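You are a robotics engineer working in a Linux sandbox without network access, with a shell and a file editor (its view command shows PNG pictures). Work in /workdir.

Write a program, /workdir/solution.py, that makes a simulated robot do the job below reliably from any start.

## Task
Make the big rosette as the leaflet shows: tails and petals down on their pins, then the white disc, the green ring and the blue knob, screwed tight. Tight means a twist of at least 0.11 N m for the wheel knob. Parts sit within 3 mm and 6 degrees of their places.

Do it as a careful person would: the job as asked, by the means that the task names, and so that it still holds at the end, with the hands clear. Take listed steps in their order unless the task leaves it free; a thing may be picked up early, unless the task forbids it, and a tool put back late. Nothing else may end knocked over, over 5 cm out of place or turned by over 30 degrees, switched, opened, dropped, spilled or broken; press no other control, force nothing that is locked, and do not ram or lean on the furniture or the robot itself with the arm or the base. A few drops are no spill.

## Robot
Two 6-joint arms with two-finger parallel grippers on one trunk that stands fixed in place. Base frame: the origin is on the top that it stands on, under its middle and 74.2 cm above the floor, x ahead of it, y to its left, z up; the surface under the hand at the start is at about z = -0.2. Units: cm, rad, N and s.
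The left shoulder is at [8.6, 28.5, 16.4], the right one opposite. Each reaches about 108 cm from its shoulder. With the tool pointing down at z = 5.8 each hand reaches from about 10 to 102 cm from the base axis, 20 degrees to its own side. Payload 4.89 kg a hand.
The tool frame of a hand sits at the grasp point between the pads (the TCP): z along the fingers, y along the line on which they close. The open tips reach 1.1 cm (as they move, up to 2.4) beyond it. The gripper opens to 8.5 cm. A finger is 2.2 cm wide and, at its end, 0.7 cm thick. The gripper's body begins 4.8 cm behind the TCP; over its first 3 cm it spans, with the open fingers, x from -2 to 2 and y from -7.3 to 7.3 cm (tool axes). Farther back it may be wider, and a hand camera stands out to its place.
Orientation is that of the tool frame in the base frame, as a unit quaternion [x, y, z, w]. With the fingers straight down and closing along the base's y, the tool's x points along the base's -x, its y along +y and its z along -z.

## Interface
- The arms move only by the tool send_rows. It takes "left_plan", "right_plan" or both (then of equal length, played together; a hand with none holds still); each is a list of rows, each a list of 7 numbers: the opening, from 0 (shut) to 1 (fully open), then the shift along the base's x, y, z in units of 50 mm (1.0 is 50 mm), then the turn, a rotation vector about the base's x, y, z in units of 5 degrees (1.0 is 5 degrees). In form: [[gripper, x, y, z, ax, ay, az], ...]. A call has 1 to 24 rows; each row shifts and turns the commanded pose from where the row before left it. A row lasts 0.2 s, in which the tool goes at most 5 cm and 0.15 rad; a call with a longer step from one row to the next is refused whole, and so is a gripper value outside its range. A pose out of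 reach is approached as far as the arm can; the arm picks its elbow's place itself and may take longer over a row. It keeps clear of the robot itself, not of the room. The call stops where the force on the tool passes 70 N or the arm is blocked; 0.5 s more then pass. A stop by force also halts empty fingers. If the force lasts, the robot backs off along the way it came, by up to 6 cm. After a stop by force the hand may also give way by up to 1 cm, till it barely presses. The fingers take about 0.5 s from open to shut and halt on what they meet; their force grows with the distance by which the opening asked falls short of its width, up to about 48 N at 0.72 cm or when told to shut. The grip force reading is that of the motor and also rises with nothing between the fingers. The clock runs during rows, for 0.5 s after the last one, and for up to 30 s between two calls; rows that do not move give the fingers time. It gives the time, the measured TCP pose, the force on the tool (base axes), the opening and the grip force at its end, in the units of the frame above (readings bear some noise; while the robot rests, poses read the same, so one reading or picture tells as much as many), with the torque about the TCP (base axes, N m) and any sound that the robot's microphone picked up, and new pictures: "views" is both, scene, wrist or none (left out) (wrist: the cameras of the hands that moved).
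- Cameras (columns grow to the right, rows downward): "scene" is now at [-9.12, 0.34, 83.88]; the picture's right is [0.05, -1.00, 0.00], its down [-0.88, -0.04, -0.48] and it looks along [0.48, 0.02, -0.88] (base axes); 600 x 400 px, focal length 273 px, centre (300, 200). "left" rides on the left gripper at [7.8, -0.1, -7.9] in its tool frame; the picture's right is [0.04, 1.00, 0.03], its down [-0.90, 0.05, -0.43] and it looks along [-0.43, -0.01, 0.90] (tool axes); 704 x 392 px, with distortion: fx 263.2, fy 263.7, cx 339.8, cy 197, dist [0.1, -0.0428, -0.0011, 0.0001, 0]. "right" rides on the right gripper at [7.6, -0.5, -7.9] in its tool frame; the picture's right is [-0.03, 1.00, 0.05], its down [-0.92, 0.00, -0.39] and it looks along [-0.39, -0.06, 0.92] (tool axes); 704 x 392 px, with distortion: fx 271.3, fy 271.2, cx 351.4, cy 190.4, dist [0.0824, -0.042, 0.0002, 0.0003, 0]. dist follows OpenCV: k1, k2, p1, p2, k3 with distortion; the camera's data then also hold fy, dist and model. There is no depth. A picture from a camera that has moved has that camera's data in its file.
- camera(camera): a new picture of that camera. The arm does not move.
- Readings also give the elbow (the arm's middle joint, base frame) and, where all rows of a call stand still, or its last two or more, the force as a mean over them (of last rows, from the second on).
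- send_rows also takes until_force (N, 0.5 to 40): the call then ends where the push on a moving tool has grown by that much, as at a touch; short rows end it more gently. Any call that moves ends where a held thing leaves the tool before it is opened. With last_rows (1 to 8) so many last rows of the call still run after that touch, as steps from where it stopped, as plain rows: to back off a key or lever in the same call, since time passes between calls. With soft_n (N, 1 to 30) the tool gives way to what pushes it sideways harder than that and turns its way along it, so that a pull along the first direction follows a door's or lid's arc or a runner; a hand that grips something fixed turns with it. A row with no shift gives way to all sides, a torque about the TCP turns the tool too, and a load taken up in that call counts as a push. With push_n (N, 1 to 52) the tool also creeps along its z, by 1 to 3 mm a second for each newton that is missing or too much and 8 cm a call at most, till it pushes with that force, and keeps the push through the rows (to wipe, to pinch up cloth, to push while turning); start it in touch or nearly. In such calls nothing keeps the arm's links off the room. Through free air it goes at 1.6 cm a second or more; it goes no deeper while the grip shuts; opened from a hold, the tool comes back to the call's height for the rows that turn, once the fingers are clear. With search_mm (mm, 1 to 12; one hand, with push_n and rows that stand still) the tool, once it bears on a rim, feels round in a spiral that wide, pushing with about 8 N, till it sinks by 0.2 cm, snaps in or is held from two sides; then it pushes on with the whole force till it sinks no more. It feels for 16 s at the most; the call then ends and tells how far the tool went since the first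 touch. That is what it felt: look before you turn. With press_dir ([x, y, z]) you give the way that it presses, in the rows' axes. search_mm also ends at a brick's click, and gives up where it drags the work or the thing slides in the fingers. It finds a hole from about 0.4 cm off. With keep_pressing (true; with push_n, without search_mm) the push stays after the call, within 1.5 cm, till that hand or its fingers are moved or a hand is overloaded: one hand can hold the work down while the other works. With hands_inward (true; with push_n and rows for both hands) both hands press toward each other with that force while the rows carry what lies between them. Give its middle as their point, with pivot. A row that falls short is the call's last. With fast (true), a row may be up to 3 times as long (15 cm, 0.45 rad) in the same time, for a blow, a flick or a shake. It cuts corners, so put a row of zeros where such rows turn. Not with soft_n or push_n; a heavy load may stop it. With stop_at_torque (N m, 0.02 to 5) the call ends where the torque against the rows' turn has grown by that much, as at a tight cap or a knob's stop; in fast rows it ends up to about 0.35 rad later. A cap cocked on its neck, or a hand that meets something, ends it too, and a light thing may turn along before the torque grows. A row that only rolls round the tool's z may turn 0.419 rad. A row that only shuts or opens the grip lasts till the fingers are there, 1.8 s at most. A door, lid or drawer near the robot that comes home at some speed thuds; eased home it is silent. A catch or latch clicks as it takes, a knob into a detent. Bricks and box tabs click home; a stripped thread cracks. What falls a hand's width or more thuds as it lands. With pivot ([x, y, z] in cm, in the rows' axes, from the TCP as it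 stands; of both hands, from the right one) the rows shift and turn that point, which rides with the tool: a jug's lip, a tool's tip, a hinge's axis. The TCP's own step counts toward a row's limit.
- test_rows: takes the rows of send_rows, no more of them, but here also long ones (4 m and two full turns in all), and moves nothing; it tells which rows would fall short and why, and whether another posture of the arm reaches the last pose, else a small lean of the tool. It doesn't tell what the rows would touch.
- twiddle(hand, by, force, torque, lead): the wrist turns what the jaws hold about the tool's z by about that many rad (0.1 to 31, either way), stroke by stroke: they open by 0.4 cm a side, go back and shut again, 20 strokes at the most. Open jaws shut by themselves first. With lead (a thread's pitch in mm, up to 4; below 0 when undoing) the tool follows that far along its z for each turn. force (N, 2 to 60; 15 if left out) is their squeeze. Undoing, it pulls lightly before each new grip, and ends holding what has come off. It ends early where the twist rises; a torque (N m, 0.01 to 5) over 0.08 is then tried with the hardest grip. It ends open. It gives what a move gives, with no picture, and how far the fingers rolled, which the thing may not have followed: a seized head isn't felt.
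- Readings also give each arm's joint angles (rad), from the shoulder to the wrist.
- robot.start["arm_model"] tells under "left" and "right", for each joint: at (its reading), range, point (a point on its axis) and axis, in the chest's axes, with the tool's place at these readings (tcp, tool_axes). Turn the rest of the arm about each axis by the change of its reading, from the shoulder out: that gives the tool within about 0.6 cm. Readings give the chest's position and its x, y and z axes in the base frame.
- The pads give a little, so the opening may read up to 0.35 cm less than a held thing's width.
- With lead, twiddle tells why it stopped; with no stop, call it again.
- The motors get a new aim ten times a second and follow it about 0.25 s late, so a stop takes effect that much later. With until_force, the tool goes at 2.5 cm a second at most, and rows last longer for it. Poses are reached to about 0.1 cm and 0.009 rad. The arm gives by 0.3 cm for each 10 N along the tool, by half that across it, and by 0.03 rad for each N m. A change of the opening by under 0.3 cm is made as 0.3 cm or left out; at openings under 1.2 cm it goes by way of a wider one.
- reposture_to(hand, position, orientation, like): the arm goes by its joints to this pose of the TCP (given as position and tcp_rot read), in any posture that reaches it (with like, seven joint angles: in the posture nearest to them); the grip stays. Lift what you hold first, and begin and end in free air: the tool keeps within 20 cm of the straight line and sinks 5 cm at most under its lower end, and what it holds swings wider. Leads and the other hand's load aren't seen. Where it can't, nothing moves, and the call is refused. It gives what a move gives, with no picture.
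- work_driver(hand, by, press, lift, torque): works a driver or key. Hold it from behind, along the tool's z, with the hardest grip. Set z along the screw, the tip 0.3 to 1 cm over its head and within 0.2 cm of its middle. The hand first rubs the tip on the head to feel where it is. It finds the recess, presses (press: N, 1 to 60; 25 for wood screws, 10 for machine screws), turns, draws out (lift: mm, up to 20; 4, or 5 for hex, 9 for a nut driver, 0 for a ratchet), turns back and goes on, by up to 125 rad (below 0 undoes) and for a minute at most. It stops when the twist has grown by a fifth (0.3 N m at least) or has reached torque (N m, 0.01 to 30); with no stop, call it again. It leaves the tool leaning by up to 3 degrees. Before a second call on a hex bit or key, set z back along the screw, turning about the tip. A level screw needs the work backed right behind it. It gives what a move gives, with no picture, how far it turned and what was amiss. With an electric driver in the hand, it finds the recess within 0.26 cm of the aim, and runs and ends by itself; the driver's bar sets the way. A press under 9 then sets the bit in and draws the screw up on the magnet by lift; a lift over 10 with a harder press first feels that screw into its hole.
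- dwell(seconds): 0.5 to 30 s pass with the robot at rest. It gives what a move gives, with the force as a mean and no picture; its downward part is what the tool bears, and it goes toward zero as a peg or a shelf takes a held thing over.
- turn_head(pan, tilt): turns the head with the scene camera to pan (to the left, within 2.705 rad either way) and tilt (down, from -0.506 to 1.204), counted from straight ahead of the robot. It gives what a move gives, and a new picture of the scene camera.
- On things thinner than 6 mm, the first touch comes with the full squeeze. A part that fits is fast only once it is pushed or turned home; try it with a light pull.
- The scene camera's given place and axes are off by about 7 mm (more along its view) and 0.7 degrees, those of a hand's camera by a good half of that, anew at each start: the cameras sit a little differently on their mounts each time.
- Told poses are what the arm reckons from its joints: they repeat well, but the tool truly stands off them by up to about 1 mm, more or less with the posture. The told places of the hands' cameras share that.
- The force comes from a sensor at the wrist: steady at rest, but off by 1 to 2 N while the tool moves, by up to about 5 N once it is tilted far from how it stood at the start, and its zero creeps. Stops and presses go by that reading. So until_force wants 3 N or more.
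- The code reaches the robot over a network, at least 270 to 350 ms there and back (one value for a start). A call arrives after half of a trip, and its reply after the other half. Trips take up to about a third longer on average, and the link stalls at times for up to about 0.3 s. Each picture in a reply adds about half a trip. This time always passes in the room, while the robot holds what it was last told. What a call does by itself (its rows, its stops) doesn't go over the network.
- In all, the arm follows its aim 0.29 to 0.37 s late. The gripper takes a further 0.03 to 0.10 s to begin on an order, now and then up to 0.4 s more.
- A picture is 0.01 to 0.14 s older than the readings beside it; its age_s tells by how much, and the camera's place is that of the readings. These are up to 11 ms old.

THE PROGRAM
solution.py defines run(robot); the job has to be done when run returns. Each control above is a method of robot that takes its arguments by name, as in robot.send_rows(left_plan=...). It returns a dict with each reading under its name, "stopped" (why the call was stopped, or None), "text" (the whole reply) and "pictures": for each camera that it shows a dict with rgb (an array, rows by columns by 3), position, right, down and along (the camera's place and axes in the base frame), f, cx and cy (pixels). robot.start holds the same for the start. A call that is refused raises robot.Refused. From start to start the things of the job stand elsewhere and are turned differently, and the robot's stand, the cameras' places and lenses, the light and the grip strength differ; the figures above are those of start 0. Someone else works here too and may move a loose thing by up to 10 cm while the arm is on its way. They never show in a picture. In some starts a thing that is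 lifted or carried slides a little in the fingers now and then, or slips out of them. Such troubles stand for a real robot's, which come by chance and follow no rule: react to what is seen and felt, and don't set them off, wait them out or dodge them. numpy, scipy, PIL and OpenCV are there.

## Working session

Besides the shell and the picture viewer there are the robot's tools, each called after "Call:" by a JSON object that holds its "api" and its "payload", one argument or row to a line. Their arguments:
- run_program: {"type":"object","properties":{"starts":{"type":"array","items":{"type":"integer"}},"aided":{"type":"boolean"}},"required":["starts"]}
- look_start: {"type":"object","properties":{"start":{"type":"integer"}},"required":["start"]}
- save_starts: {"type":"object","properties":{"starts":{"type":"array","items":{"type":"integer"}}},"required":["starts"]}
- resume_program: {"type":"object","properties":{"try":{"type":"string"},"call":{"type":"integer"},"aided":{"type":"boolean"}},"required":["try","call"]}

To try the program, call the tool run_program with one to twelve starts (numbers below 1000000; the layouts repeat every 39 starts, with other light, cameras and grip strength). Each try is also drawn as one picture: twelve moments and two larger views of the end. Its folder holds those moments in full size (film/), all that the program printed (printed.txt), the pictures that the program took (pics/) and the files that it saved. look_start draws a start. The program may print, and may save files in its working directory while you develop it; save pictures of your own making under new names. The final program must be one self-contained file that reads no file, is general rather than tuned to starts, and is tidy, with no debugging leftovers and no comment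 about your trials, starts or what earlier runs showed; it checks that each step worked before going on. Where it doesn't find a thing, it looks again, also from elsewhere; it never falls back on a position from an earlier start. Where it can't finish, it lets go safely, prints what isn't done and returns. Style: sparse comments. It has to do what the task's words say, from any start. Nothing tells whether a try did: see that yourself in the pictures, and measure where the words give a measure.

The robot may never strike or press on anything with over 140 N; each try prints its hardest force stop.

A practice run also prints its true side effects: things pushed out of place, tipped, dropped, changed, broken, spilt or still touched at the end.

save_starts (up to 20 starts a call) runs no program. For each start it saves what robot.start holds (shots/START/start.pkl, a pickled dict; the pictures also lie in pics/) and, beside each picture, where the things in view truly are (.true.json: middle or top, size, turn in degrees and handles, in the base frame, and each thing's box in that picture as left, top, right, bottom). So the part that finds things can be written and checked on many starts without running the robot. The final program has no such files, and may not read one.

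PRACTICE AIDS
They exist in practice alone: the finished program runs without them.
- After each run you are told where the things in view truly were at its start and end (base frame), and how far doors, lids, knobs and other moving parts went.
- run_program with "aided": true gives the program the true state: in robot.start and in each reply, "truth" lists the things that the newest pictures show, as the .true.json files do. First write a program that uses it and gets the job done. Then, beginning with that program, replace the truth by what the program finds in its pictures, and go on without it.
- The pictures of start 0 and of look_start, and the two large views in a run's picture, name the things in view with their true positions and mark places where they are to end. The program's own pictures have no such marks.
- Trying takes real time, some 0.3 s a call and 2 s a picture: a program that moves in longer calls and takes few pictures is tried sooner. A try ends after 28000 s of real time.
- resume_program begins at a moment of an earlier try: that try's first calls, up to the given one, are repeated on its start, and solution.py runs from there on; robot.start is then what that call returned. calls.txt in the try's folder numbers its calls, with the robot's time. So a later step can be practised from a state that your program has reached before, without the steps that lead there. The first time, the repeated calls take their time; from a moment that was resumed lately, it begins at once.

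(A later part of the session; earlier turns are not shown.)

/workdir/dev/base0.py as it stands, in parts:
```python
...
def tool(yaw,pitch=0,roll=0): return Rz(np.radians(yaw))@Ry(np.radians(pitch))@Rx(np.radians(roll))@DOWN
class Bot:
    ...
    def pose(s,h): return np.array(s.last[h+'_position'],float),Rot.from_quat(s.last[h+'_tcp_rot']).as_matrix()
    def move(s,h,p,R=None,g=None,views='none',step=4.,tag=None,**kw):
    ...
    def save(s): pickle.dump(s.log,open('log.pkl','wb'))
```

View /tmp/m.png

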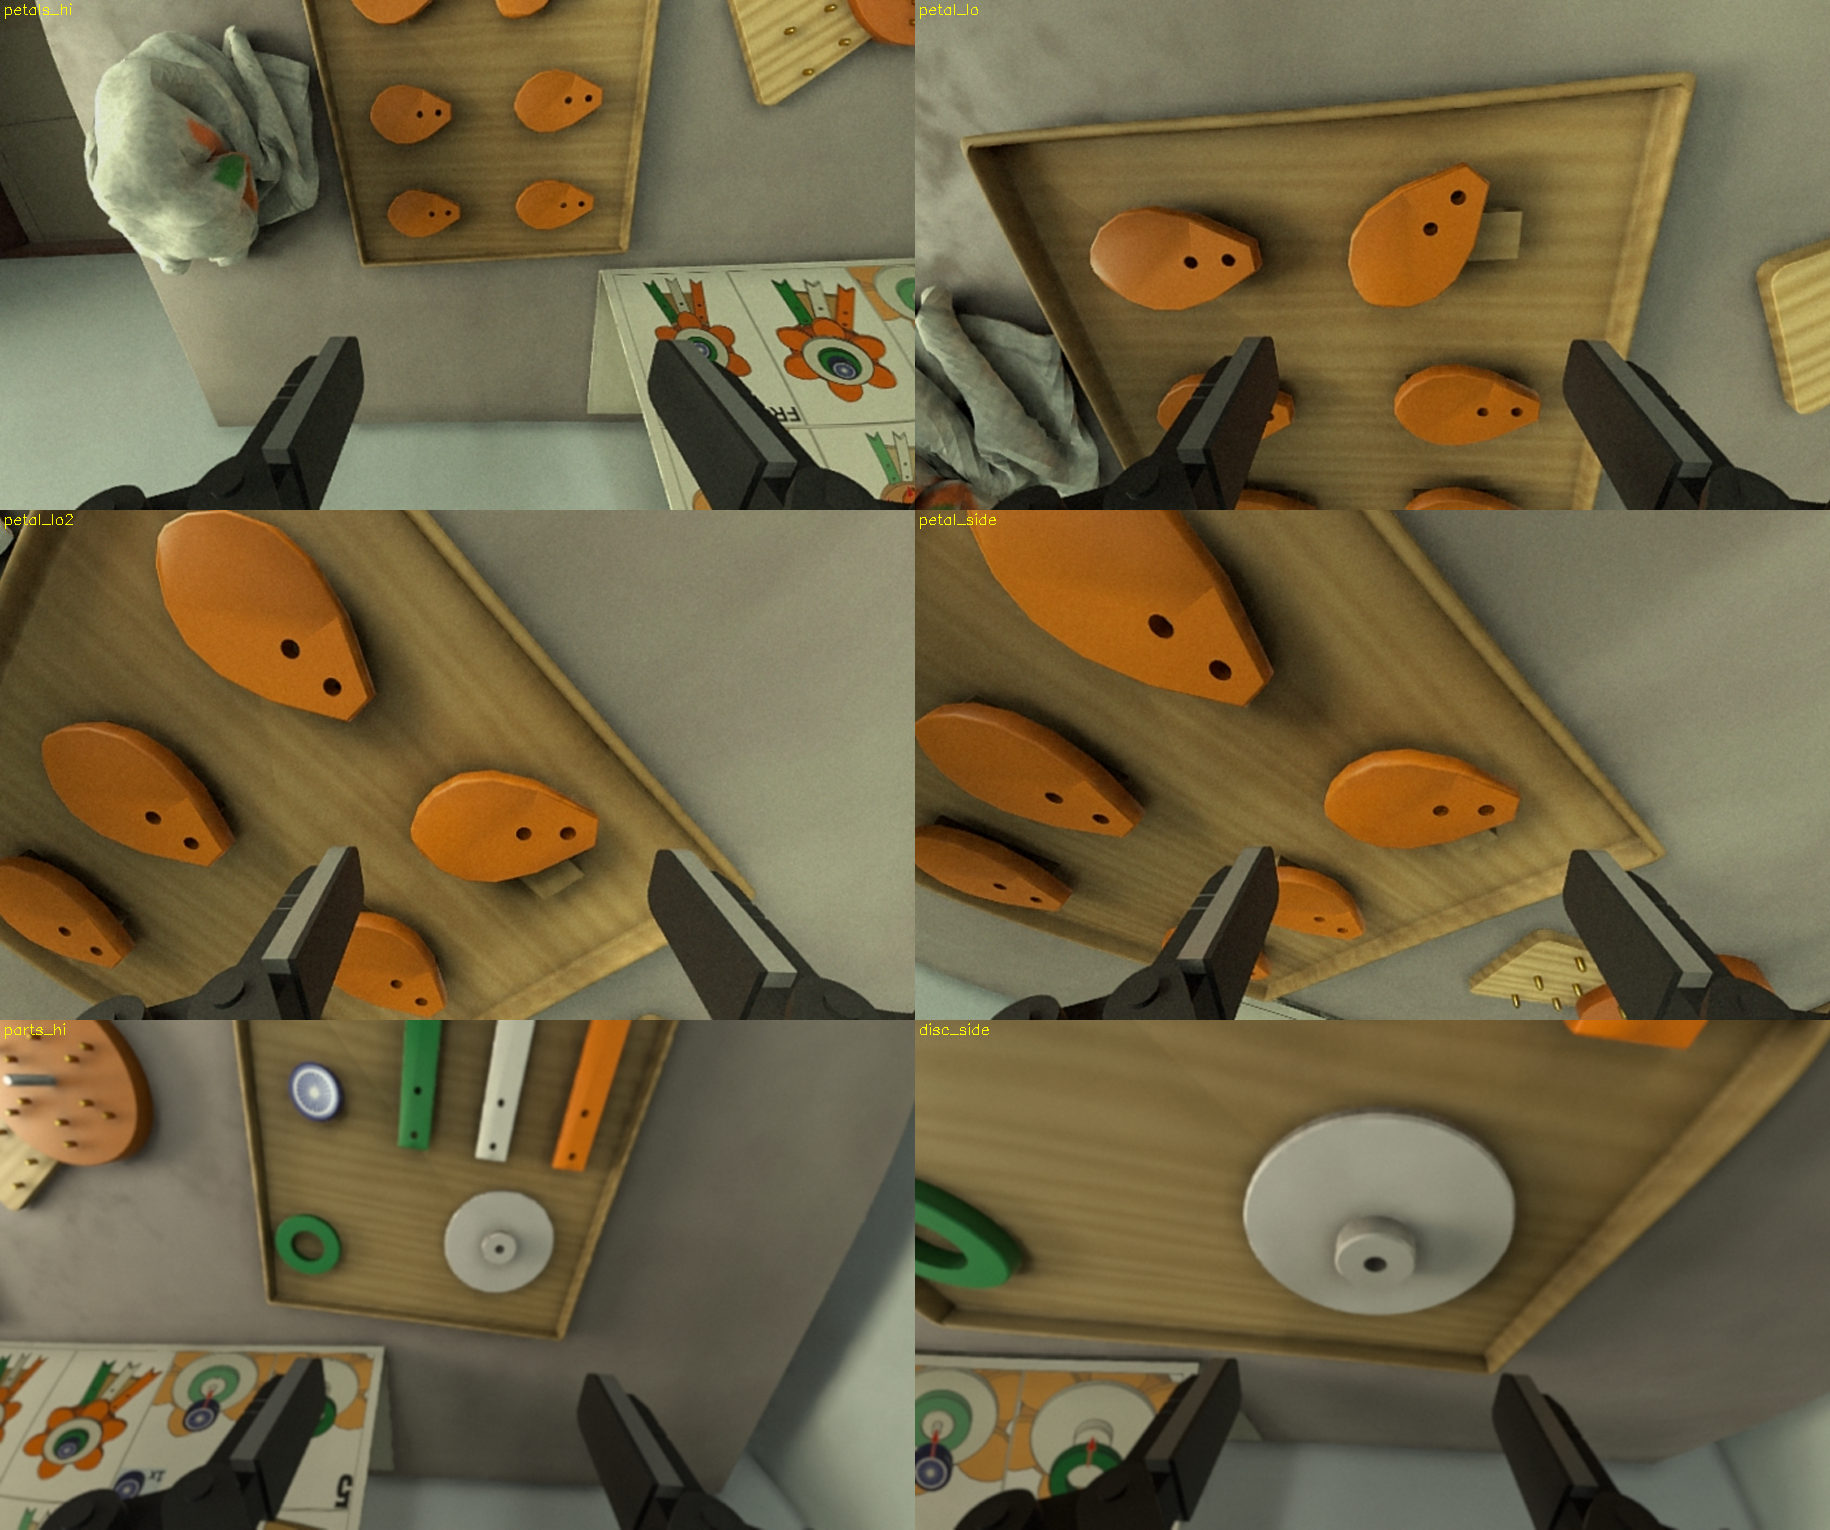

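View /tmp/a.png

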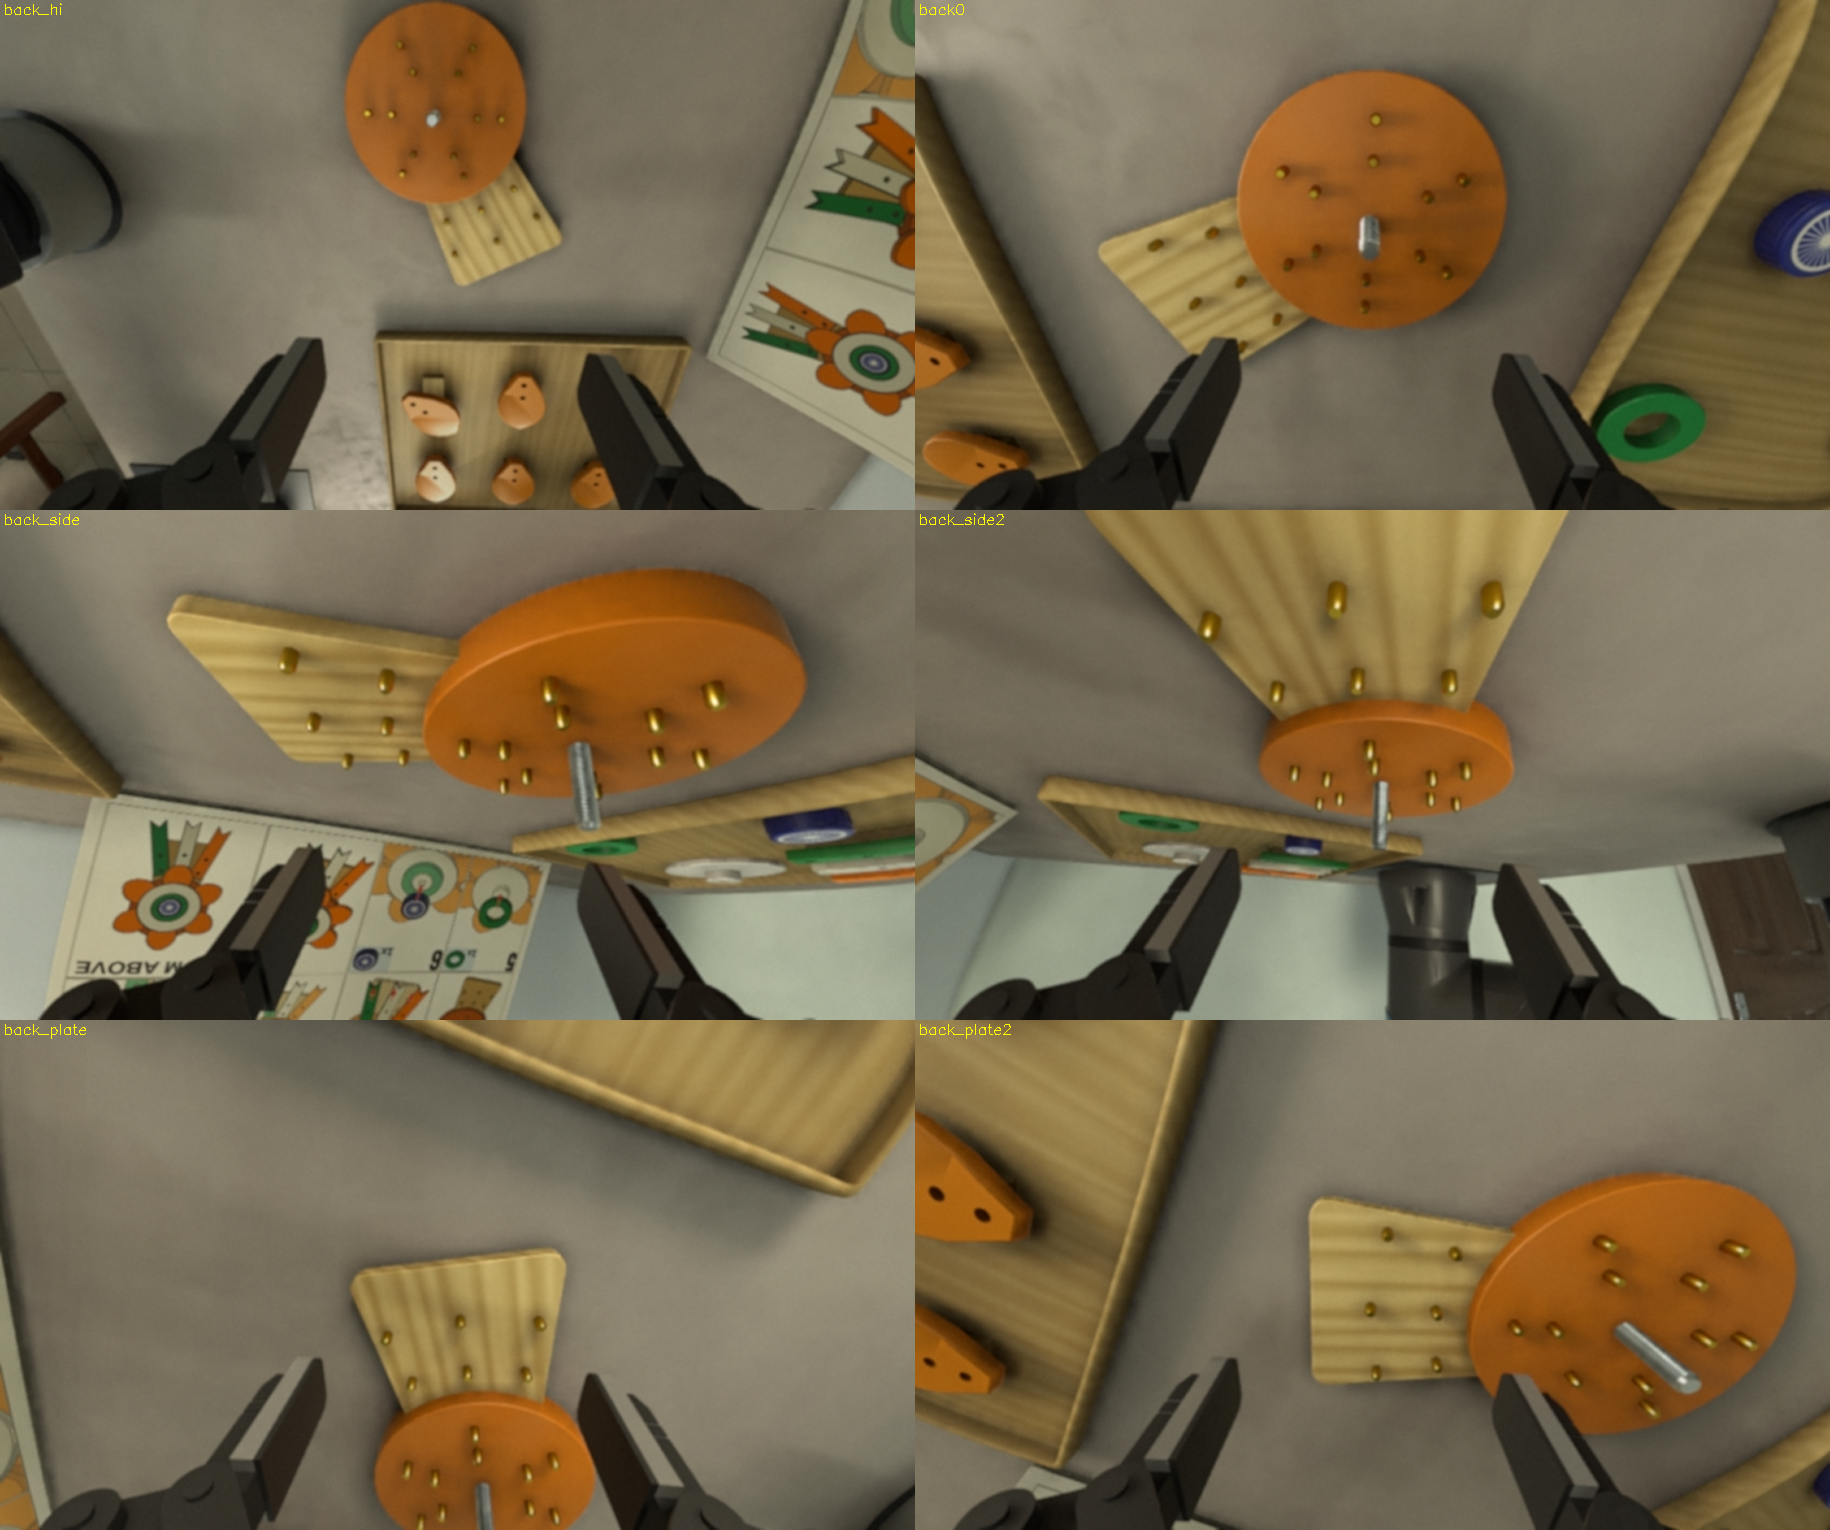

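View /tmp/b.png

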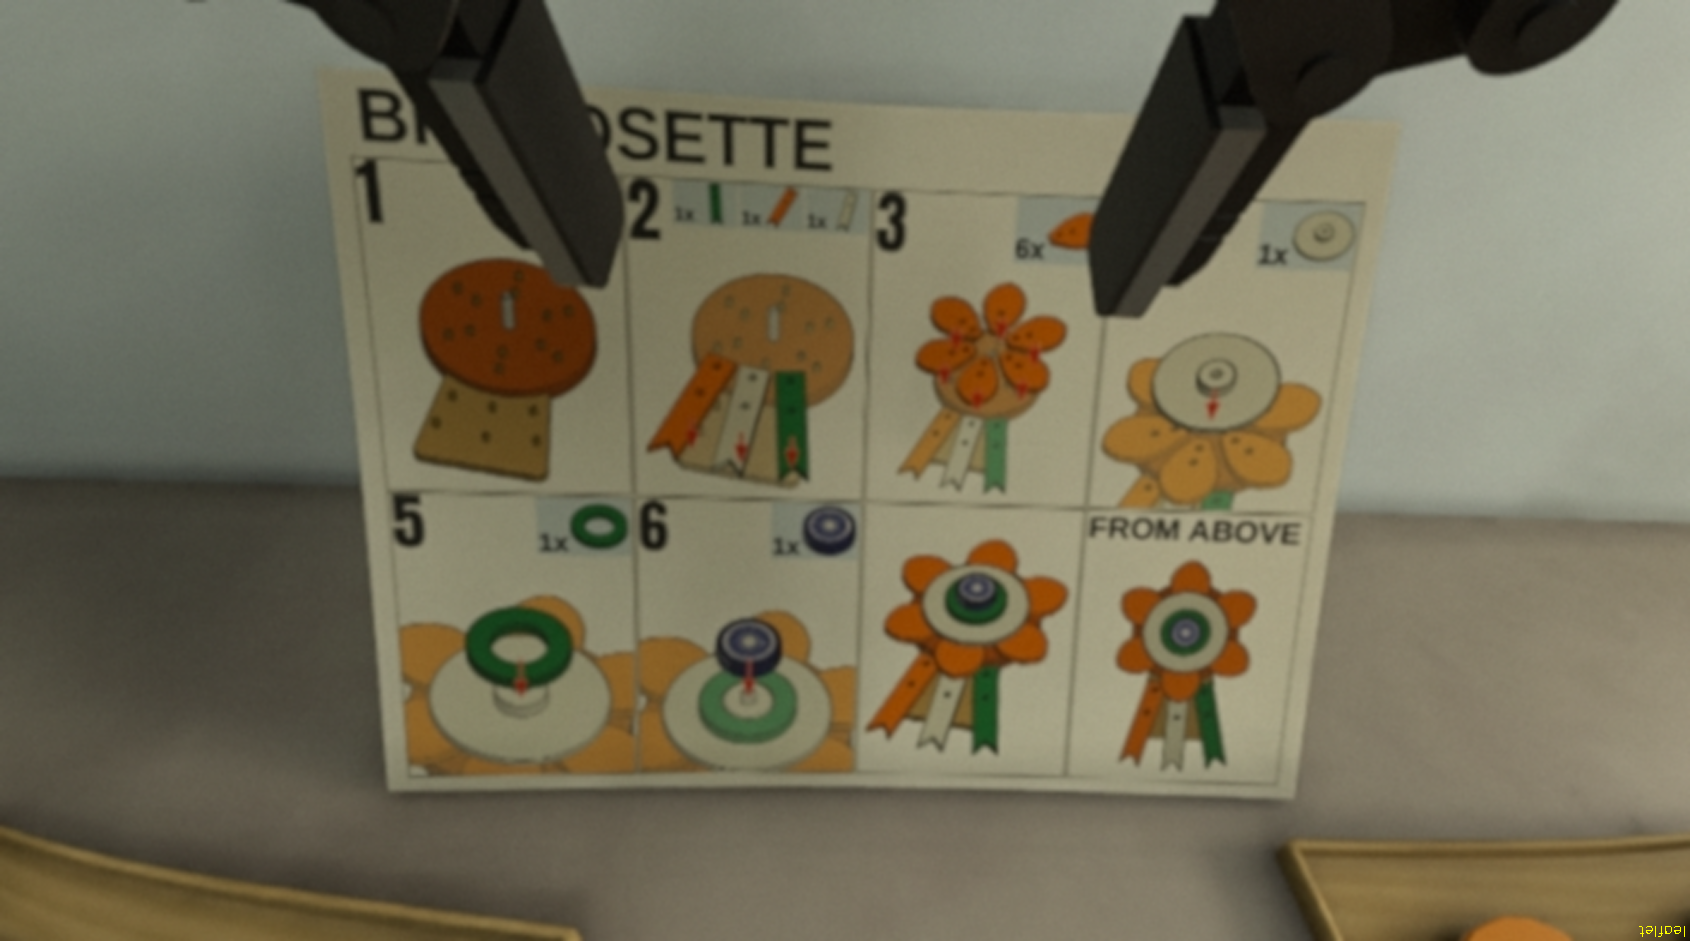

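```bash
cd /workdir; python3 - <<'EOF'
import pickle
L=pickle.load(open('runs/002_start0/log.pkl','rb'))
for l in L:
    if l[0] in('petal_side','disc_side','ring_side','knob'):
        print(l[0],{k:v for k,v in l[2].items() if k not in('text','truth') and not k.startswith('chest') and not k.startswith('right' if l[1]=='left' else 'left')})
EOF
cat dev/base0.py > solution.py; cat >> solution.py <<'EOF'
def run(robot):
    b=Bot(robot)
    b.move('right',[40,-45,25],tool(0))
    b.move('left',[45,42,14],tool(0))
    p0,R0=b.pose('left')
    out=[]
    first=0
    for r in (15,17,19,21,23,25,28,31,35):
        line=''
        base=np.degrees(np.arcsin(13.3/r))
        for j6 in range(-165,166,30):
            yaw=base+j6
            y0=20+j6
            rows=[[1,0,0,0,0,0,y0/5],[1,(6+r-p0[0])/5,0,(9-14)/5,0,0,(yaw-y0)/5],[.4,0,0,-6/5,0,0,0]]
            t=robot.test_rows(left_plan=[[float(x) for x in q] for q in rows])
            out.append((r,j6,t))
    pickle.dump(out,open('reach.pkl','wb'))
    b.move('left',[32,10,10],tool(-60))
    tgt=np.array([32,10,10.])
    for i in range(4): b.move('left',tgt,tool(-60),tag='same')
    for i in range(3):
        b.last=robot.send_rows(left_plan=[[1,0,0,0,0,0,0]]*2,views='none'); print(b.last['left_position'],b.last['left_tcp_rot'],b.last['left_joint angles'])
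    for d in [(.03,0,0)]*6+[(-.03,0,0)]*6+[(0,.03,0)]*6+[(0,-.03,0)]*6+[(0,0,-.3)]*5+[(0,0,.3)]*5:
        b.last=robot.send_rows(left_plan=[[1,d[0]/5,d[1]/5,d[2]/5,0,0,0]],views='none'); print(d,b.last['left_position'],b.last['left_tcp_rot'],b.last['left_joint angles'])
    b.save()
EOF
```

```text
petal_side {'stopped': None, 'time': 10.7, 'right_position': [29.97, -20.97, 5.05], 'right_tcp_rot': [-0.42, 0.896, 0.06, 0.129], 'right_wrist_force': [1.2, -0.5, 0.7], 'right_moment': [0.08, 0.19, 0.04], 'right_grip_width': 8.53, 'right_grasp_force': 0.1, 'right_joint angles': [0.117, -0.307, 0.0, 2.779, 2.686, 1.377, -0.738], 'right_elbow': [-6.78, -42.78, 56.91], 'right hand out of reach, approached as far as the arm can': "row 3 (row 3: the arm would meet the robot's body; short by 0.0 cm and 0.07 rad)", "right joints allow a turn about the tool's z of": [3.665, -2.269], 'head pan, tilt': [0.049, 1.072], 'pictures': {}}
disc_side {'stopped': None, 'time': 21.5, 'left_position': [41.94, 40.02, 6.3], 'left_tcp_rot': [0.0, 0.976, 0.001, 0.218], 'left_wrist_force': [-0.5, -0.2, 1.3], 'left_moment': [0.04, 0.05, 0.04], 'left_grip_width': 8.53, 'left_grasp_force': 0.2, 'left_joint angles': [-0.469, -0.159, 0.0, 2.78, 3.021, 1.379, -0.429], 'left_elbow': [0.28, 38.32, 58.39], 'left hand out of reach, approached as far as the arm can': "row 5 (row 5: the arm would meet the robot's body; short by 0.2 cm and 0.122 rad)", "left joints allow a turn about the tool's z of": [2.618, -3.491], 'head pan, tilt': [0.049, 1.072], 'pictures': {}}
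ring_side {'stopped': None, 'time': 23.2, 'left_position': [41.97, 39.32, 6.3], 'left_tcp_rot': [0.0, 0.975, 0.002, 0.222], 'left_wrist_force': [-0.1, -0.4, 1.0], 'left_moment': [0.05, 0.07, 0.03], 'left_grip_width': 8.53, 'left_grasp_force': 0.1, 'left_joint angles': [-0.443, -0.148, 0.0, 2.786, 3.047, 1.388, -0.403], 'left_elbow': [0.59, 38.7, 58.38], 'left hand out of reach, approached as far as the arm can': "row 1 (row 1: the arm would meet the robot's body; short by 2.7 cm and 0.035 rad)", "left joints allow a turn about the tool's z of": [2.618, -3.316], 'head pan, tilt': [0.049, 1.072], 'pictures': {}}
knob {'stopped': None, 'time': 26.5, 'left_position': [41.8, 39.15, 6.31], 'left_tcp_rot': [0.004, 0.975, 0.001, 0.222], 'left_wrist_force': [0.0, -0.4, 0.8], 'left_moment': [0.05, 0.09, 0.03], 'left_grip_width': 8.53, 'left_grasp_force': 0.1, 'left_joint angles': [-0.443, -0.155, 0.0, 2.789, 3.042, 1.382, -0.412], 'left_elbow': [0.39, 38.49, 58.4], 'left hand out of reach, approached as far as the arm can': "row 1 (row 1: the arm would meet the robot's body; short by 1.5 cm and 0.122 rad)", "left joints allow a turn about the tool's z of": [2.618, -3.316], 'head pan, tilt': [0.049, 1.072], 'pictures': {}}
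```

Call:
{"api": "run_program", "payload": {
  "starts": [0],
  "aided": true
}}

```text
start 0: the program ran to its end; ended at 92 s after 152 calls; force stops 0; side effects: none; picture: runs/003_start0/film.png
truly, at the start (base frame, cm): rosette backing middle [31.2, 3.7, 2.2], turned 30.0 degrees; rosette petal middle [30.0, -20.7, 1.3], turned -38.0 degrees; rosette petal middle [30.7, -30.5, 1.3], turned -87.0 degrees; rosette petal middle [38.6, -18.3, 1.3], turned -87.0 degrees; rosette petal middle [39.2, -30.0, 1.3], turned -87.0 degrees; rosette petal middle [47.0, -17.8, 1.3], turned -87.0 degrees; rosette petal middle [47.6, -29.6, 1.3], turned -87.0 degrees; rosette tail middle [27.8, 39.0, 1.5], turned 175.0 degrees; rosette tail middle [27.3, 33.1, 1.5], turned 175.0 degrees; rosette disc middle [40.2, 40.1, 1.1], turned 58.0 degrees; rosette ring middle [41.2, 23.2, 0.8], turned 14.0 degrees; wheel knob middle [29.2, 25.5, 1.0], turned -148.0 degrees; petal tray middle [38.9, -24.1, 0.5], turned -87.0 degrees; big rosette leaflet middle [62.9, 8.8, 13.1], turned -88.0 degrees; white t-shirt middle [42.9, -48.0, 3.0], its own corners (two of the hem, then the upper outer ends) [[35.0, -48.8, -0.1], [42.1, -47.7, -0.1], [48.1, -57.7, -0.1], [37.1, -40.6, -0.1]], the middle of its top edge [51.3, -50.0, 0.3], 20% lying open; rosette parts tray middle [34.1, 34.3, 0.6], turned -95.0 degrees
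truly, at the end (base frame, cm): rosette backing middle [31.2, 3.7, 2.2], turned 30.0 degrees; rosette petal middle [30.0, -20.7, 1.3], turned -38.0 degrees; rosette petal middle [30.7, -30.5, 1.3], turned -87.0 degrees; rosette petal middle [38.6, -18.3, 1.3], turned -87.0 degrees; rosette petal middle [39.2, -30.0, 1.3], turned -87.0 degrees; rosette petal middle [47.0, -17.8, 1.3], turned -87.0 degrees; rosette petal middle [47.6, -29.6, 1.3], turned -87.0 degrees; rosette tail middle [28.3, 45.0, 1.5], turned 175.0 degrees; rosette tail middle [27.8, 39.0, 1.5], turned 175.0 degrees; rosette tail middle [27.3, 33.1, 1.5], turned 175.0 degrees; rosette disc middle [40.2, 40.1, 1.1], turned 58.0 degrees; wheel knob middle [29.2, 25.5, 1.0], turned -148.0 degrees; white t-shirt middle [42.9, -48.0, 3.0], its own corners (two of the hem, then the upper outer ends) [[35.0, -48.8, -0.1], [42.1, -47.7, -0.1], [48.1, -57.7, -0.1], [37.1, -40.6, -0.1]], the middle of its top edge [51.3, -50.0, 0.3], 20% lying open; rosette parts tray middle [34.1, 34.3, 0.6], turned -95.0 degrees; big rosette leaflet middle [62.9, 8.8, 13.1], turned -88.0 degrees; petal tray middle [38.9, -24.1, 0.5], turned -87.0 degrees
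) [32.07, 10.03, 10.04] [0.498, 0.867, 0.001, -0.005] [0.557, -0.031, 0.0, 2.279, 2.238, 1.573, -0.487]
(0, 0.03, 0) [32.05, 10.15, 10.05] [0.498, 0.867, 0.001, -0.005] [0.553, -0.033, 0.0, 2.281, 2.238, 1.571, -0.49]
(0, 0.03, 0) [32.06, 10.15, 10.05] [0.498, 0.867, 0.001, -0.005] [0.555, -0.033, 0.0, 2.281, 2.238, 1.573, -0.489]
(0, 0.03, 0) [32.06, 10.15, 10.06] [0.498, 0.867, 0.001, -0.005] [0.555, -0.033, 0.0, 2.281, 2.238, 1.573, -0.489]
(0, 0.03, 0) [32.06, 10.15, 10.06] [0.498, 0.867, 0.001, -0.005] [0.555, -0.033, 0.0, 2.281, 2.238, 1.573, -0.489]
(0, 0.03, 0) [32.04, 10.25, 10.05] [0.498, 0.867, 0.001, -0.005] [0.552, -0.037, 0.0, 2.283, 2.238, 1.573, -0.492]
(0, -0.03, 0) [32.04, 10.24, 10.05] [0.498, 0.867, 0.001, -0.005] [0.552, -0.035, 0.0, 2.283, 2.238, 1.573, -0.492]
(0, -0.03, 0) [32.06, 10.14, 10.04] [0.498, 0.867, 0.001, -0.005] [0.555, -0.033, 0.0, 2.281, 2.239, 1.573, -0.489]
(0, -0.03, 0) [32.06, 10.14, 10.04] [0.498, 0.867, 0.001, -0.005] [0.555, -0.033, 0.0, 2.281, 2.239, 1.573, -0.489]
(0, -0.03, 0) [32.05, 10.14, 10.04] [0.498, 0.867, 0.001, -0.005] [0.555, -0.033, 0.0, 2.281, 2.239, 1.573, -0.489]
(0, -0.03, 0) [32.05, 10.05, 10.03] [0.498, 0.867, 0.001, -0.005] [0.557, -0.031, 0.0, 2.279, 2.239, 1.573, -0.487]
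(0, -0.03, 0) [32.05, 10.05, 10.03] [0.498, 0.867, 0.001, -0.005] [0.557, -0.031, 0.0, 2.279, 2.239, 1.573, -0.487]
(0, 0, -0.3) [32.04, 10.03, 9.73] [0.498, 0.867, 0.001, -0.005] [0.557, -0.026, 0.0, 2.283, 2.25, 1.573, -0.487]
(0, 0, -0.3) [32.05, 10.07, 9.44] [0.498, 0.867, 0.001, -0.005] [0.557, -0.019, 0.0, 2.288, 2.258, 1.573, -0.487]
(0, 0, -0.3) [32.06, 10.04, 9.12] [0.498, 0.867, 0.001, -0.005] [0.557, -0.014, 0.0, 2.292, 2.269, 1.573, -0.487]
(0, 0, -0.3) [32.04, 10.04, 8.84] [0.498, 0.867, 0.001, -0.005] [0.557, -0.007, 0.0, 2.295, 2.279, 1.573, -0.487]
(0, 0, -0.3) [32.07, 10.06, 8.49] [0.498, 0.867, 0.001, -0.005] [0.557, 0.0, 0.0, 2.3, 2.29, 1.573, -0.487]
(0, 0, 0.3) [32.07, 10.05, 8.84] [0.498, 0.867, 0.001, -0.005] [0.557, -0.007, 0.0, 2.297, 2.279, 1.573, -0.487]
(0, 0, 0.3) [32.04, 10.07, 9.1] [0.498, 0.867, 0.001, -0.005] [0.557, -0.014, 0.0, 2.292, 2.269, 1.573, -0.487]
(0, 0, 0.3) [32.04, 10.04, 9.42] [0.498, 0.867, 0.001, -0.005] [0.557, -0.019, 0.0, 2.288, 2.26, 1.573, -0.487]
(0, 0, 0.3) [32.06, 10.03, 9.72] [0.498, 0.867, 0.001, -0.005] [0.557, -0.026, 0.0, 2.285, 2.25, 1.573, -0.487]
(0, 0, 0.3) [32.04, 10.05, 10.02] [0.498, 0.867, 0.001, -0.005] [0.557, -0.031, 0.0, 2.279, 2.239, 1.573, -0.487]
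```

```bash
cd /workdir; head -26 runs/003_start0/printed.txt; python3 - <<'EOF'
import pickle
L=pickle.load(open('runs/003_start0/reach.pkl','rb'))
from collections import Counter
seen=set()
for r,j,t in L:
    t={k:v for k,v in t.items() if k not in('truth','text','pictures')}
    key=tuple(t.keys())
    if key not in seen: seen.add(key); print(r,j,t)
EOF
```

```text
None right t 2.5 err [ 0.03  0.08 -0.01] [ 0.004 -0.004 -0.002] [0.5, 0.1, 0.2] 8.53 0.1
None left t 4.8 err [-0.08  0.06 -0.03] [-0.002 -0.004  0.   ] [0.3, -0.1, 0.1] 8.53 0.0
None left t 43.6 err [-0.07 -0.06  0.08] [ 0.0114 -0.0043  0.0027] [0.3, 0.2, 0.0] 8.53 0.1
same left t 44.8 err [ 0.07  0.07 -0.02] [-0.0032  0.0065  0.0044] [0.3, -0.3, -0.2] 8.53 0.1
same left t 46.0 err [-0.02 -0.03 -0.02] [-0.0037 -0.0025 -0.0045] [-0.2, 0.0, 0.1] 8.53 0.1
same left t 47.1 err [-0.02 -0.03 -0.02] [-0.0037 -0.0025 -0.0045] [-0.1, -0.1, 0.1] 8.53 0.2
same left t 48.2 err [0.07 0.06 0.06] [0.0067 0.0077 0.0044] [-0.3, -0.5, -0.2] 8.53 0.1
[32.07, 10.05, 10.06] [0.498, 0.867, 0.001, -0.005] [0.557, -0.031, 0.0, 2.279, 2.238, 1.573, -0.487]
[32.07, 10.05, 10.06] [0.498, 0.867, 0.001, -0.005] [0.557, -0.031, 0.0, 2.279, 2.238, 1.573, -0.487]
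[32.06, 10.05, 10.06] [0.498, 0.867, 0.001, -0.005] [0.557, -0.031, 0.0, 2.279, 2.238, 1.573, -0.487]
(0.03, 0, 0) [32.07, 10.05, 10.06] [0.498, 0.867, 0.001, -0.005] [0.557, -0.031, 0.0, 2.279, 2.238, 1.573, -0.487]
(0.03, 0, 0) [32.06, 10.05, 10.06] [0.498, 0.867, 0.001, -0.005] [0.557, -0.031, 0.0, 2.279, 2.238, 1.573, -0.487]
(0.03, 0, 0) [32.17, 10.06, 10.07] [0.498, 0.867, 0.001, -0.005] [0.555, -0.03, 0.0, 2.278, 2.238, 1.573, -0.489]
(0.03, 0, 0) [32.17, 10.06, 10.07] [0.498, 0.867, 0.001, -0.005] [0.555, -0.03, 0.0, 2.278, 2.238, 1.573, -0.489]
(0.03, 0, 0) [32.16, 10.06, 10.06] [0.498, 0.867, 0.001, -0.005] [0.555, -0.03, 0.0, 2.278, 2.238, 1.573, -0.489]
(0.03, 0, 0) [32.17, 10.06, 10.06] [0.498, 0.867, 0.001, -0.005] [0.555, -0.03, 0.0, 2.278, 2.238, 1.573, -0.489]
(-0.03, 0, 0) [32.16, 10.06, 10.06] [0.498, 0.867, 0.001, -0.005] [0.555, -0.03, 0.0, 2.278, 2.238, 1.573, -0.489]
(-0.03, 0, 0) [32.16, 10.06, 10.06] [0.498, 0.867, 0.001, -0.005] [0.555, -0.03, 0.0, 2.278, 2.238, 1.573, -0.489]
(-0.03, 0, 0) [32.16, 10.06, 10.06] [0.498, 0.867, 0.001, -0.005] [0.555, -0.03, 0.0, 2.278, 2.238, 1.573, -0.489]
(-0.03, 0, 0) [32.07, 10.03, 10.04] [0.498, 0.867, 0.001, -0.005] [0.557, -0.031, 0.0, 2.279, 2.238, 1.573, -0.487]
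(-0.03, 0, 0) [32.07, 10.03, 10.04] [0.498, 0.867, 0.001, -0.005] [0.557, -0.031, 0.0, 2.279, 2.238, 1.573, -0.487]
(-0.03, 0, 0) [32.07, 10.03, 10.04] [0.498, 0.867, 0.001, -0.005] [0.557, -0.031, 0.0, 2.279, 2.238, 1.573, -0.487]
(0, 0.03, 0) [32.07, 10.03, 10.04] [0.498, 0.867, 0.001, -0.005] [0.557, -0.031, 0.0, 2.279, 2.238, 1.573, -0.487]
(0, 0.03, 0) [32.05, 10.15, 10.05] [0.498, 0.867, 0.001, -0.005] [0.553, -0.033, 0.0, 2.281, 2.238, 1.571, -0.49]
(0, 0.03, 0) [32.06, 10.15, 10.05] [0.498, 0.867, 0.001, -0.005] [0.555, -0.033, 0.0, 2.281, 2.238, 1.573, -0.489]
(0, 0.03, 0) [32.06, 10.15, 10.06] [0.498, 0.867, 0.001, -0.005] [0.555, -0.033, 0.0, 2.281, 2.238, 1.573, -0.489]
15 -165 {'stopped': None, 'left hand would fall short': "row 2, 3 (row 2: the arm would meet the robot's body; short by 5.0 cm and 0.157 rad; no clear posture reaches the last pose from here)"}
25 -165 {'stopped': None, 'every row is in reach': ''}
```

```bash
cd /workdir; python3 - <<'EOF'
import pickle,re
L=pickle.load(open('runs/003_start0/reach.pkl','rb'))
cur=None
for r,j,t in L:
    if r!=cur: print(); print(r,end=': '); cur=r
    m=t.get('left hand would fall short')
    print('   ok   ' if not m else '%8s'%(m.split('(')[0][4:].replace(' ','')+('P' if 'no clear' not in m else '')),end='')
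print()
for r,j,t in L:
    m=t.get('left hand would fall short')
    if m and r>=21 and j in(-165,-75,15,105): print(r,j,m)
EOF
```

```text
15:      2,3     2,3     2,3     2,3     2,3     2,3     2,3     2,3     2,3     2,3     2,3     2,3
17:      2,3     2,3     2,3     2,3     2,3     2,3     2,3     2,3     2,3     2,3     2,3     2,3
19:      2,3    2,3P     2,3     2,3    2,3P     2,3     2,3     2,3     2,3     2,3    2,3P     2,3
21:        3       3       3       3       3     2,3     2,3       3       3       3       3       3
23:        3       3       3       3       3       3       3       3       3       3       3       3
25:    ok      ok      ok      ok      ok      ok      ok      ok      ok      ok      ok      ok   
28:    ok      ok      ok      ok      ok      ok      ok      ok      ok      ok      ok      ok   
31:    ok      ok      ok      ok      ok      ok      ok      ok      ok      ok      ok      ok   
35:    ok      ok      ok      ok      ok      ok      ok      ok      ok      ok      ok      ok   
21 -165 row 3 (row 3: the arm would meet the robot's body; short by 3.5 cm and 0.0 rad; no clear posture reaches the last pose from here; it does with the tool turned by [0.157, 0.209, 0.0] rad about the base axes)
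21 -75 row 3 (row 3: the arm would meet the robot's body; short by 3.5 cm and 0.0 rad; no clear posture reaches the last pose from here; it does with the tool turned by [-0.209, 0.157, 0.0] rad about the base axes)
21 15 row 2, 3 (row 2: the arm would meet the robot's body; short by 1.2 cm and 0.017 rad; no clear posture reaches the last pose from here; it does with the tool turned by [-0.035, 0.262, 0.0] rad about the base axes)
21 105 row 3 (row 3: the arm would meet the robot's body; short by 3.5 cm and 0.0 rad; no clear posture reaches the last pose from here; it does with the tool turned by [0.209, -0.157, 0.0] rad about the base axes)
23 -165 row 3 (row 3: the arm would meet the robot's body; short by 1.9 cm and 0.0 rad; no clear posture reaches the last pose from here; it does with the tool turned by [0.175, 0.209, 0.0] rad about the base axes)
23 -75 row 3 (row 3: the arm would meet the robot's body; short by 1.9 cm and 0.0 rad; no clear posture reaches the last pose from here; it does with the tool turned by [-0.209, 0.175, 0.0] rad about the base axes)
23 15 row 3 (row 3: the arm would meet the robot's body; short by 1.9 cm and 0.0 rad; no clear posture reaches the last pose from here; it does with the tool turned by [-0.209, 0.175, 0.0] rad about the base axes)
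23 105 row 3 (row 3: the arm would meet the robot's body; short by 1.9 cm and 0.0 rad; no clear posture reaches the last pose from here; it does with the tool turned by [-0.209, 0.175, 0.0] rad about the base axes)
```

```bash
cd /workdir; cat > dev/base1.py <<'EOF'
import numpy as np, pickle, cv2
from scipy.spatial.transform import Rotation as Rot
DOWN=np.diag([-1.,1,-1])
def rot(v): return Rot.from_rotvec(v).as_matrix()
def Rz(a): return rot([0,0,a])
def Ry(a): return rot([0,a,0])
def Rx(a): return rot([a,0,0])
def tool(yaw,pitch=0,roll=0): return Rz(np.radians(yaw))@Ry(np.radians(pitch))@Rx(np.radians(roll))@DOWN
def wrap(a): return (a+np.pi)%(2*np.pi)-np.pi
BASE={'left':np.array([6,42,16.4]),'right':np.array([6,-42,16.4])}
LAT={'left':-13.4,'right':13.4}
def posture(h,p,R):
    w=np.array(p)-24.2*R[:,2]-BASE[h]
    th=np.arctan2(w[1],w[0])-np.arcsin(np.clip(LAT[h]/np.hypot(*w[:2]),-1,1))
    n=np.array([-np.sin(th),np.cos(th),0]); a=np.cross(R[:,2],n); a/=np.linalg.norm(a)
    d=np.linalg.norm(w-10*a-LAT[h]*n)
    return d,np.arctan2(-a@R[:,1],-a@R[:,0])
class Bot:
    def __init__(s,robot):
        s.r=robot; s.last=robot.start; s.log=[]
        s.g={h:1 for h in ('left','right')}
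    def pose(s,h): return np.array(s.last[h+'_position'],float),Rot.from_quat(s.last[h+'_tcp_rot']).as_matrix()
    def ok(s,h,p,R):
        d,j=posture(h,p,R); return 16<d<80 and abs(j)<2.98 and np.hypot(*(np.array(p)-BASE[h])[:2])>22
    def move(s,h,p,R=None,g=None,tag=None,hold=1,**kw):
        p0,R0=s.pose(h); p=np.array(p,float)
        if R is None: R=R0
        if g is not None: s.g[h]=g
        j0=posture(h,p0,R0)[1]; j1=posture(h,p,R)[1]
        rmin=min(26,np.hypot(*(p0-BASE[h])[:2]),np.hypot(*(p-BASE[h])[:2]))
        n=1
        while 1:
            P=[(p0,R0)]
            for t in np.arange(1,n+1)/n:
                q=p0+(p-p0)*t; v=(q-BASE[h])[:2]; q[:2]=BASE[h][:2]+v*max(1,rmin/np.hypot(*v))
                z=R0[:,2]*(1-t)+R[:,2]*t; z/=np.linalg.norm(z)
                y=np.cross(z,[-1,0,0]); y/=np.linalg.norm(y); Q=np.c_[np.cross(y,z),y,z]
                Q=Q@Rz(posture(h,q,Q)[1]-(j0+(j1-j0)*t)); P.append((q,Q))
            st=np.array([np.r_[b[0]-a[0],Rot.from_matrix(b[1]@a[1].T).as_rotvec()] for a,b in zip(P,P[1:])])
            k=max(np.linalg.norm(st[:,:3],axis=1).max()/4,np.linalg.norm(st[:,3:],axis=1).max()/.145)
            if k<=1: break
            n=max(n+1,int(n*k))
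        rows=[[float(x) for x in (s.g[h],*(d[:3]/5),*(np.degrees(d[3:])/5))] for d in st]+[[s.g[h],0,0,0,0,0,0]]*hold
        while rows:
            c,rows=rows[:24],rows[24:]
            s.last=s.r.send_rows(**{h+'_plan':c},views='none',**kw)
            for k,v in s.last.items():
                if 'reach' in k: print('REACH',k,v)
            if s.last['stopped']: print('STOP',s.last['stopped']); break
        p1,R1=s.pose(h)
        print(tag,h,'t',s.last['time'],'err',np.round(p1-p,3),np.round(Rot.from_matrix(R1@R.T).as_rotvec(),4),np.round(posture(h,p1,R1),3),s.last[h+'_joint angles'][6],s.last[h+'_grip_width'])
        if tag: s.snap(h,tag)
    def snap(s,h,tag):
        r=s.r.camera(camera=h)
        s.log.append((tag,h,dict(s.last),dict(r)))
        return r
    def save(s): pickle.dump(s.log,open('log.pkl','wb'))
EOF
cat dev/base1.py > solution.py; cat >> solution.py <<'EOF'
def run(robot):
    b=Bot(robot)
    for h,y in (('left',36),('right',-30)):
        p,R=b.pose(h); b.move(h,[p[0]-3,p[1],max(p[2]+2,32)])
        b.move(h,[33,y,32],tool(0,5),tag='survey')
    robot.turn_head(pan=0.15,tilt=1.1)
    T=b.snap('scene','scene')['truth']
    T=T+[t for l in b.log[:2] for t in l[3]['truth'] if not any(u['centre']==t['centre'] for u in T)]
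    get=lambda n:[t for t in T if t['name']==n]
    B=get('rosette backing')[0]; yaw=B['yaw']
    c=np.array(B['centre'])+Rz(np.radians(yaw))@[0,3.45,0]; c[2]=B['foot_top_z'][0]
    def look(h,c,j6,off,tag,pitch=0):
        y=np.degrees(np.radians(j6)-posture(h,c+[0,0,8],tool(0))[1])
        p=c+Rz(np.radians(y))@off; R=tool(y,pitch)
        if b.ok(h,p,R): b.move(h,p,R,tag=tag)
        else: print('skip',tag)
    for h,y in (('left',36),('right',-30)):
        for j6,off,pitch in ((-135,[4,0,9],0),(-45,[4,0,9],0),(0,[0,0,9],-20),(0,[6,0,9],25),(45,[4,0,9],0),(135,[4,0,9],0)):
            look(h,c,j6,off,'back',pitch)
        pl=c+Rz(np.radians(yaw))@[0,-8,0]
        if h=='right':
            for j6 in (120,0,-120): look(h,pl,j6,[3,0,8],'plate')
        for n in (['rosette disc','rosette ring'] if h=='left' else ['wheel knob','rosette tail','rosette ring','rosette petal']):
            L=get(n)
            if not L: continue
            t=min(L,key=lambda t:abs(t['centre'][1])); q=np.array(t['centre'])
            for j6,off in ((-90,[0,0,7]),(-90,[6,0,7]),(30,[2,0,6]),(120,[2,0,6])): look(h,q,j6,off,n.split()[1])
        p,R=b.pose(h); b.move(h,p+[0,0,6])
        b.move(h,[36,y*1.3,32],tool(0,0))
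    b.save()
EOF
```

```text
(no output)
```

Call:
{"api": "run_program", "payload": {
  "starts": [0],
  "aided": true
}}

```text
start 0: the program ran to its end; ended at 173 s after 94 calls; force stops 0; side effects: none; picture: runs/004_start0/film.png
truly, at the start (base frame, cm): rosette backing middle [31.2, 3.7, 2.2], turned 30.0 degrees; rosette petal middle [30.0, -20.7, 1.3], turned -38.0 degrees; rosette petal middle [30.7, -30.5, 1.3], turned -87.0 degrees; rosette petal middle [38.6, -18.3, 1.3], turned -87.0 degrees; rosette petal middle [39.2, -30.0, 1.3], turned -87.0 degrees; rosette petal middle [47.0, -17.8, 1.3], turned -87.0 degrees; rosette petal middle [47.6, -29.6, 1.3], turned -87.0 degrees; rosette tail middle [27.8, 39.0, 1.5], turned 175.0 degrees; rosette tail middle [27.3, 33.1, 1.5], turned 175.0 degrees; rosette disc middle [40.2, 40.1, 1.1], turned 58.0 degrees; rosette ring middle [41.2, 23.2, 0.8], turned 14.0 degrees; wheel knob middle [29.2, 25.5, 1.0], turned -148.0 degrees; petal tray middle [38.9, -24.1, 0.5], turned -87.0 degrees; big rosette leaflet middle [62.9, 8.8, 13.1], turned -88.0 degrees; white t-shirt middle [42.9, -48.0, 3.0], its own corners (two of the hem, then the upper outer ends) [[35.0, -48.8, -0.1], [42.1, -47.7, -0.1], [48.1, -57.7, -0.1], [37.1, -40.6, -0.1]], the middle of its top edge [51.3, -50.0, 0.3], 20% lying open; rosette parts tray middle [34.1, 34.3, 0.6], turned -95.0 degrees
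truly, at the end (base frame, cm): rosette backing middle [31.2, 3.7, 2.2], turned 30.0 degrees; rosette petal middle [30.0, -20.7, 1.3], turned -38.0 degrees; rosette petal middle [30.7, -30.5, 1.3], turned -87.0 degrees; rosette petal middle [38.6, -18.3, 1.3], turned -87.0 degrees; rosette petal middle [39.2, -30.0, 1.3], turned -87.0 degrees; rosette petal middle [47.0, -17.8, 1.3], turned -87.0 degrees; rosette petal middle [47.6, -29.6, 1.3], turned -87.0 degrees; rosette tail middle [28.3, 45.0, 1.5], turned 175.0 degrees; rosette tail middle [27.8, 39.0, 1.5], turned 175.0 degrees; rosette tail middle [27.3, 33.1, 1.5], turned 175.0 degrees; rosette disc middle [40.2, 40.1, 1.1], turned 58.0 degrees; rosette ring middle [41.2, 23.2, 0.8], turned 14.0 degrees; wheel knob middle [29.2, 25.5, 1.0], turned -148.0 degrees; white t-shirt middle [42.9, -48.0, 3.0], its own corners (two of the hem, then the upper outer ends) [[35.0, -48.8, -0.1], [42.1, -47.7, -0.1], [48.1, -57.7, -0.1], [37.1, -40.6, -0.1]], the middle of its top edge [51.3, -50.0, 0.3], 20% lying open; rosette parts tray middle [34.1, 34.3, 0.6], turned -95.0 degrees; petal tray middle [38.9, -24.1, 0.5], turned -87.0 degrees
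rad)
knob right t 109.5 err [ 0.48 -2.89 -0.06] [-0.0005 -0.0019 -0.0724] [59.607 -1.616] 1.616 8.53
knob right t 111.5 err [ 0.013 -0.059 -0.01 ] [-0.0023  0.0068 -0.0084] [61.363 -1.491] 1.491 8.53
knob right t 116.2 err [-0.053  0.01  -0.1  ] [0.0014 0.0042 0.0076] [63.745  0.518] -0.518 8.53
knob right t 120.0 err [0.03  0.047 0.12 ] [-0.004   0.004  -0.0077] [61.493  2.062] -2.063 8.53
REACH right hand out of reach, approached as far as the arm can row 4 (row 4: the arm would meet the other arm; short by 0.2 cm and 0.105 rad)
REACH right hand out of reach, approached as far as the arm can row 1 (row 1: the arm would meet the other arm; short by 0.3 cm and 0.14 rad)
tail right t 123.5 err [-0.1  -6.54 -1.25] [1.4000e-03 6.1000e-03 3.1282e+00] [62.449  1.596] -1.595 8.53
REACH right hand out of reach, approached as far as the arm can row 1 (row 1: the arm would meet the other arm; short by 0.3 cm and 0.122 rad)
tail right t 125.3 err [-5.506 -3.936 -1.26 ] [1.4000e-03 6.1000e-03 3.1121e+00] [62.447  1.58 ] -1.58 8.53
REACH right hand out of reach, approached as far as the arm can row 1 (row 1: the arm would meet the other arm; short by 1.1 cm and 0.122 rad)
tail right t 126.9 err [ 0.049 -8.534 -0.26 ] [-0.0031  0.0028  1.0178] [62.447  1.58 ] -1.58 8.53
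REACH right hand out of reach, approached as far as the arm can row 1 (row 1: the arm would meet the other arm; short by 1.7 cm and 0.14 rad)
tail right t 128.6 err [ 1.894 -6.391 -0.26 ] [-4.00e-03 -2.00e-04 -5.53e-01] [62.447  1.58 ] -1.58 8.53
ring right t 136.0 err [-0.04  0.01 -0.04] [0.0013 0.0038 0.0043] [64.778 -1.566] 1.566 8.53
ring right t 138.0 err [-0.007 -0.002  0.03 ] [-0.0032 -0.0031 -0.002 ] [63.971 -1.492] 1.492 8.53
ring right t 142.8 err [ 0.005 -0.027 -0.07 ] [-0.0043 -0.0011 -0.0024] [66.466  0.507] -0.508 8.53
ring right t 146.6 err [ 0.017 -0.045  0.03 ] [-0.002   0.0002 -0.0009] [63.929  2.07 ] -2.07 8.53
petal right t 155.8 err [-0.1   0.01  0.17] [ 0.0003 -0.0028  0.0059] [39.071 -1.566] 1.566 8.53
petal right t 157.8 err [-0.022 -0.013  0.02 ] [-0.0007  0.0056 -0.0013] [38.021 -1.439] 1.438 8.53
petal right t 162.4 err [ 0.036 -0.034 -0.08 ] [ 0.0019  0.0008 -0.0071] [40.596  0.497] -0.497 8.53
petal right t 166.2 err [-0.006  0.066  0.07 ] [0.0008 0.0018 0.0045] [38.423  2.06 ] -2.059 8.53
None right t 168.4 err [ 0.01  0.03 -0.  ] [-0.     -0.     -0.0018] [41.187  2.057] -2.059 8.53
None right t 173.1 err [ 0.08  0.   -0.04] [0.    0.002 0.002] [43.318  0.361] -0.361 8.53
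```

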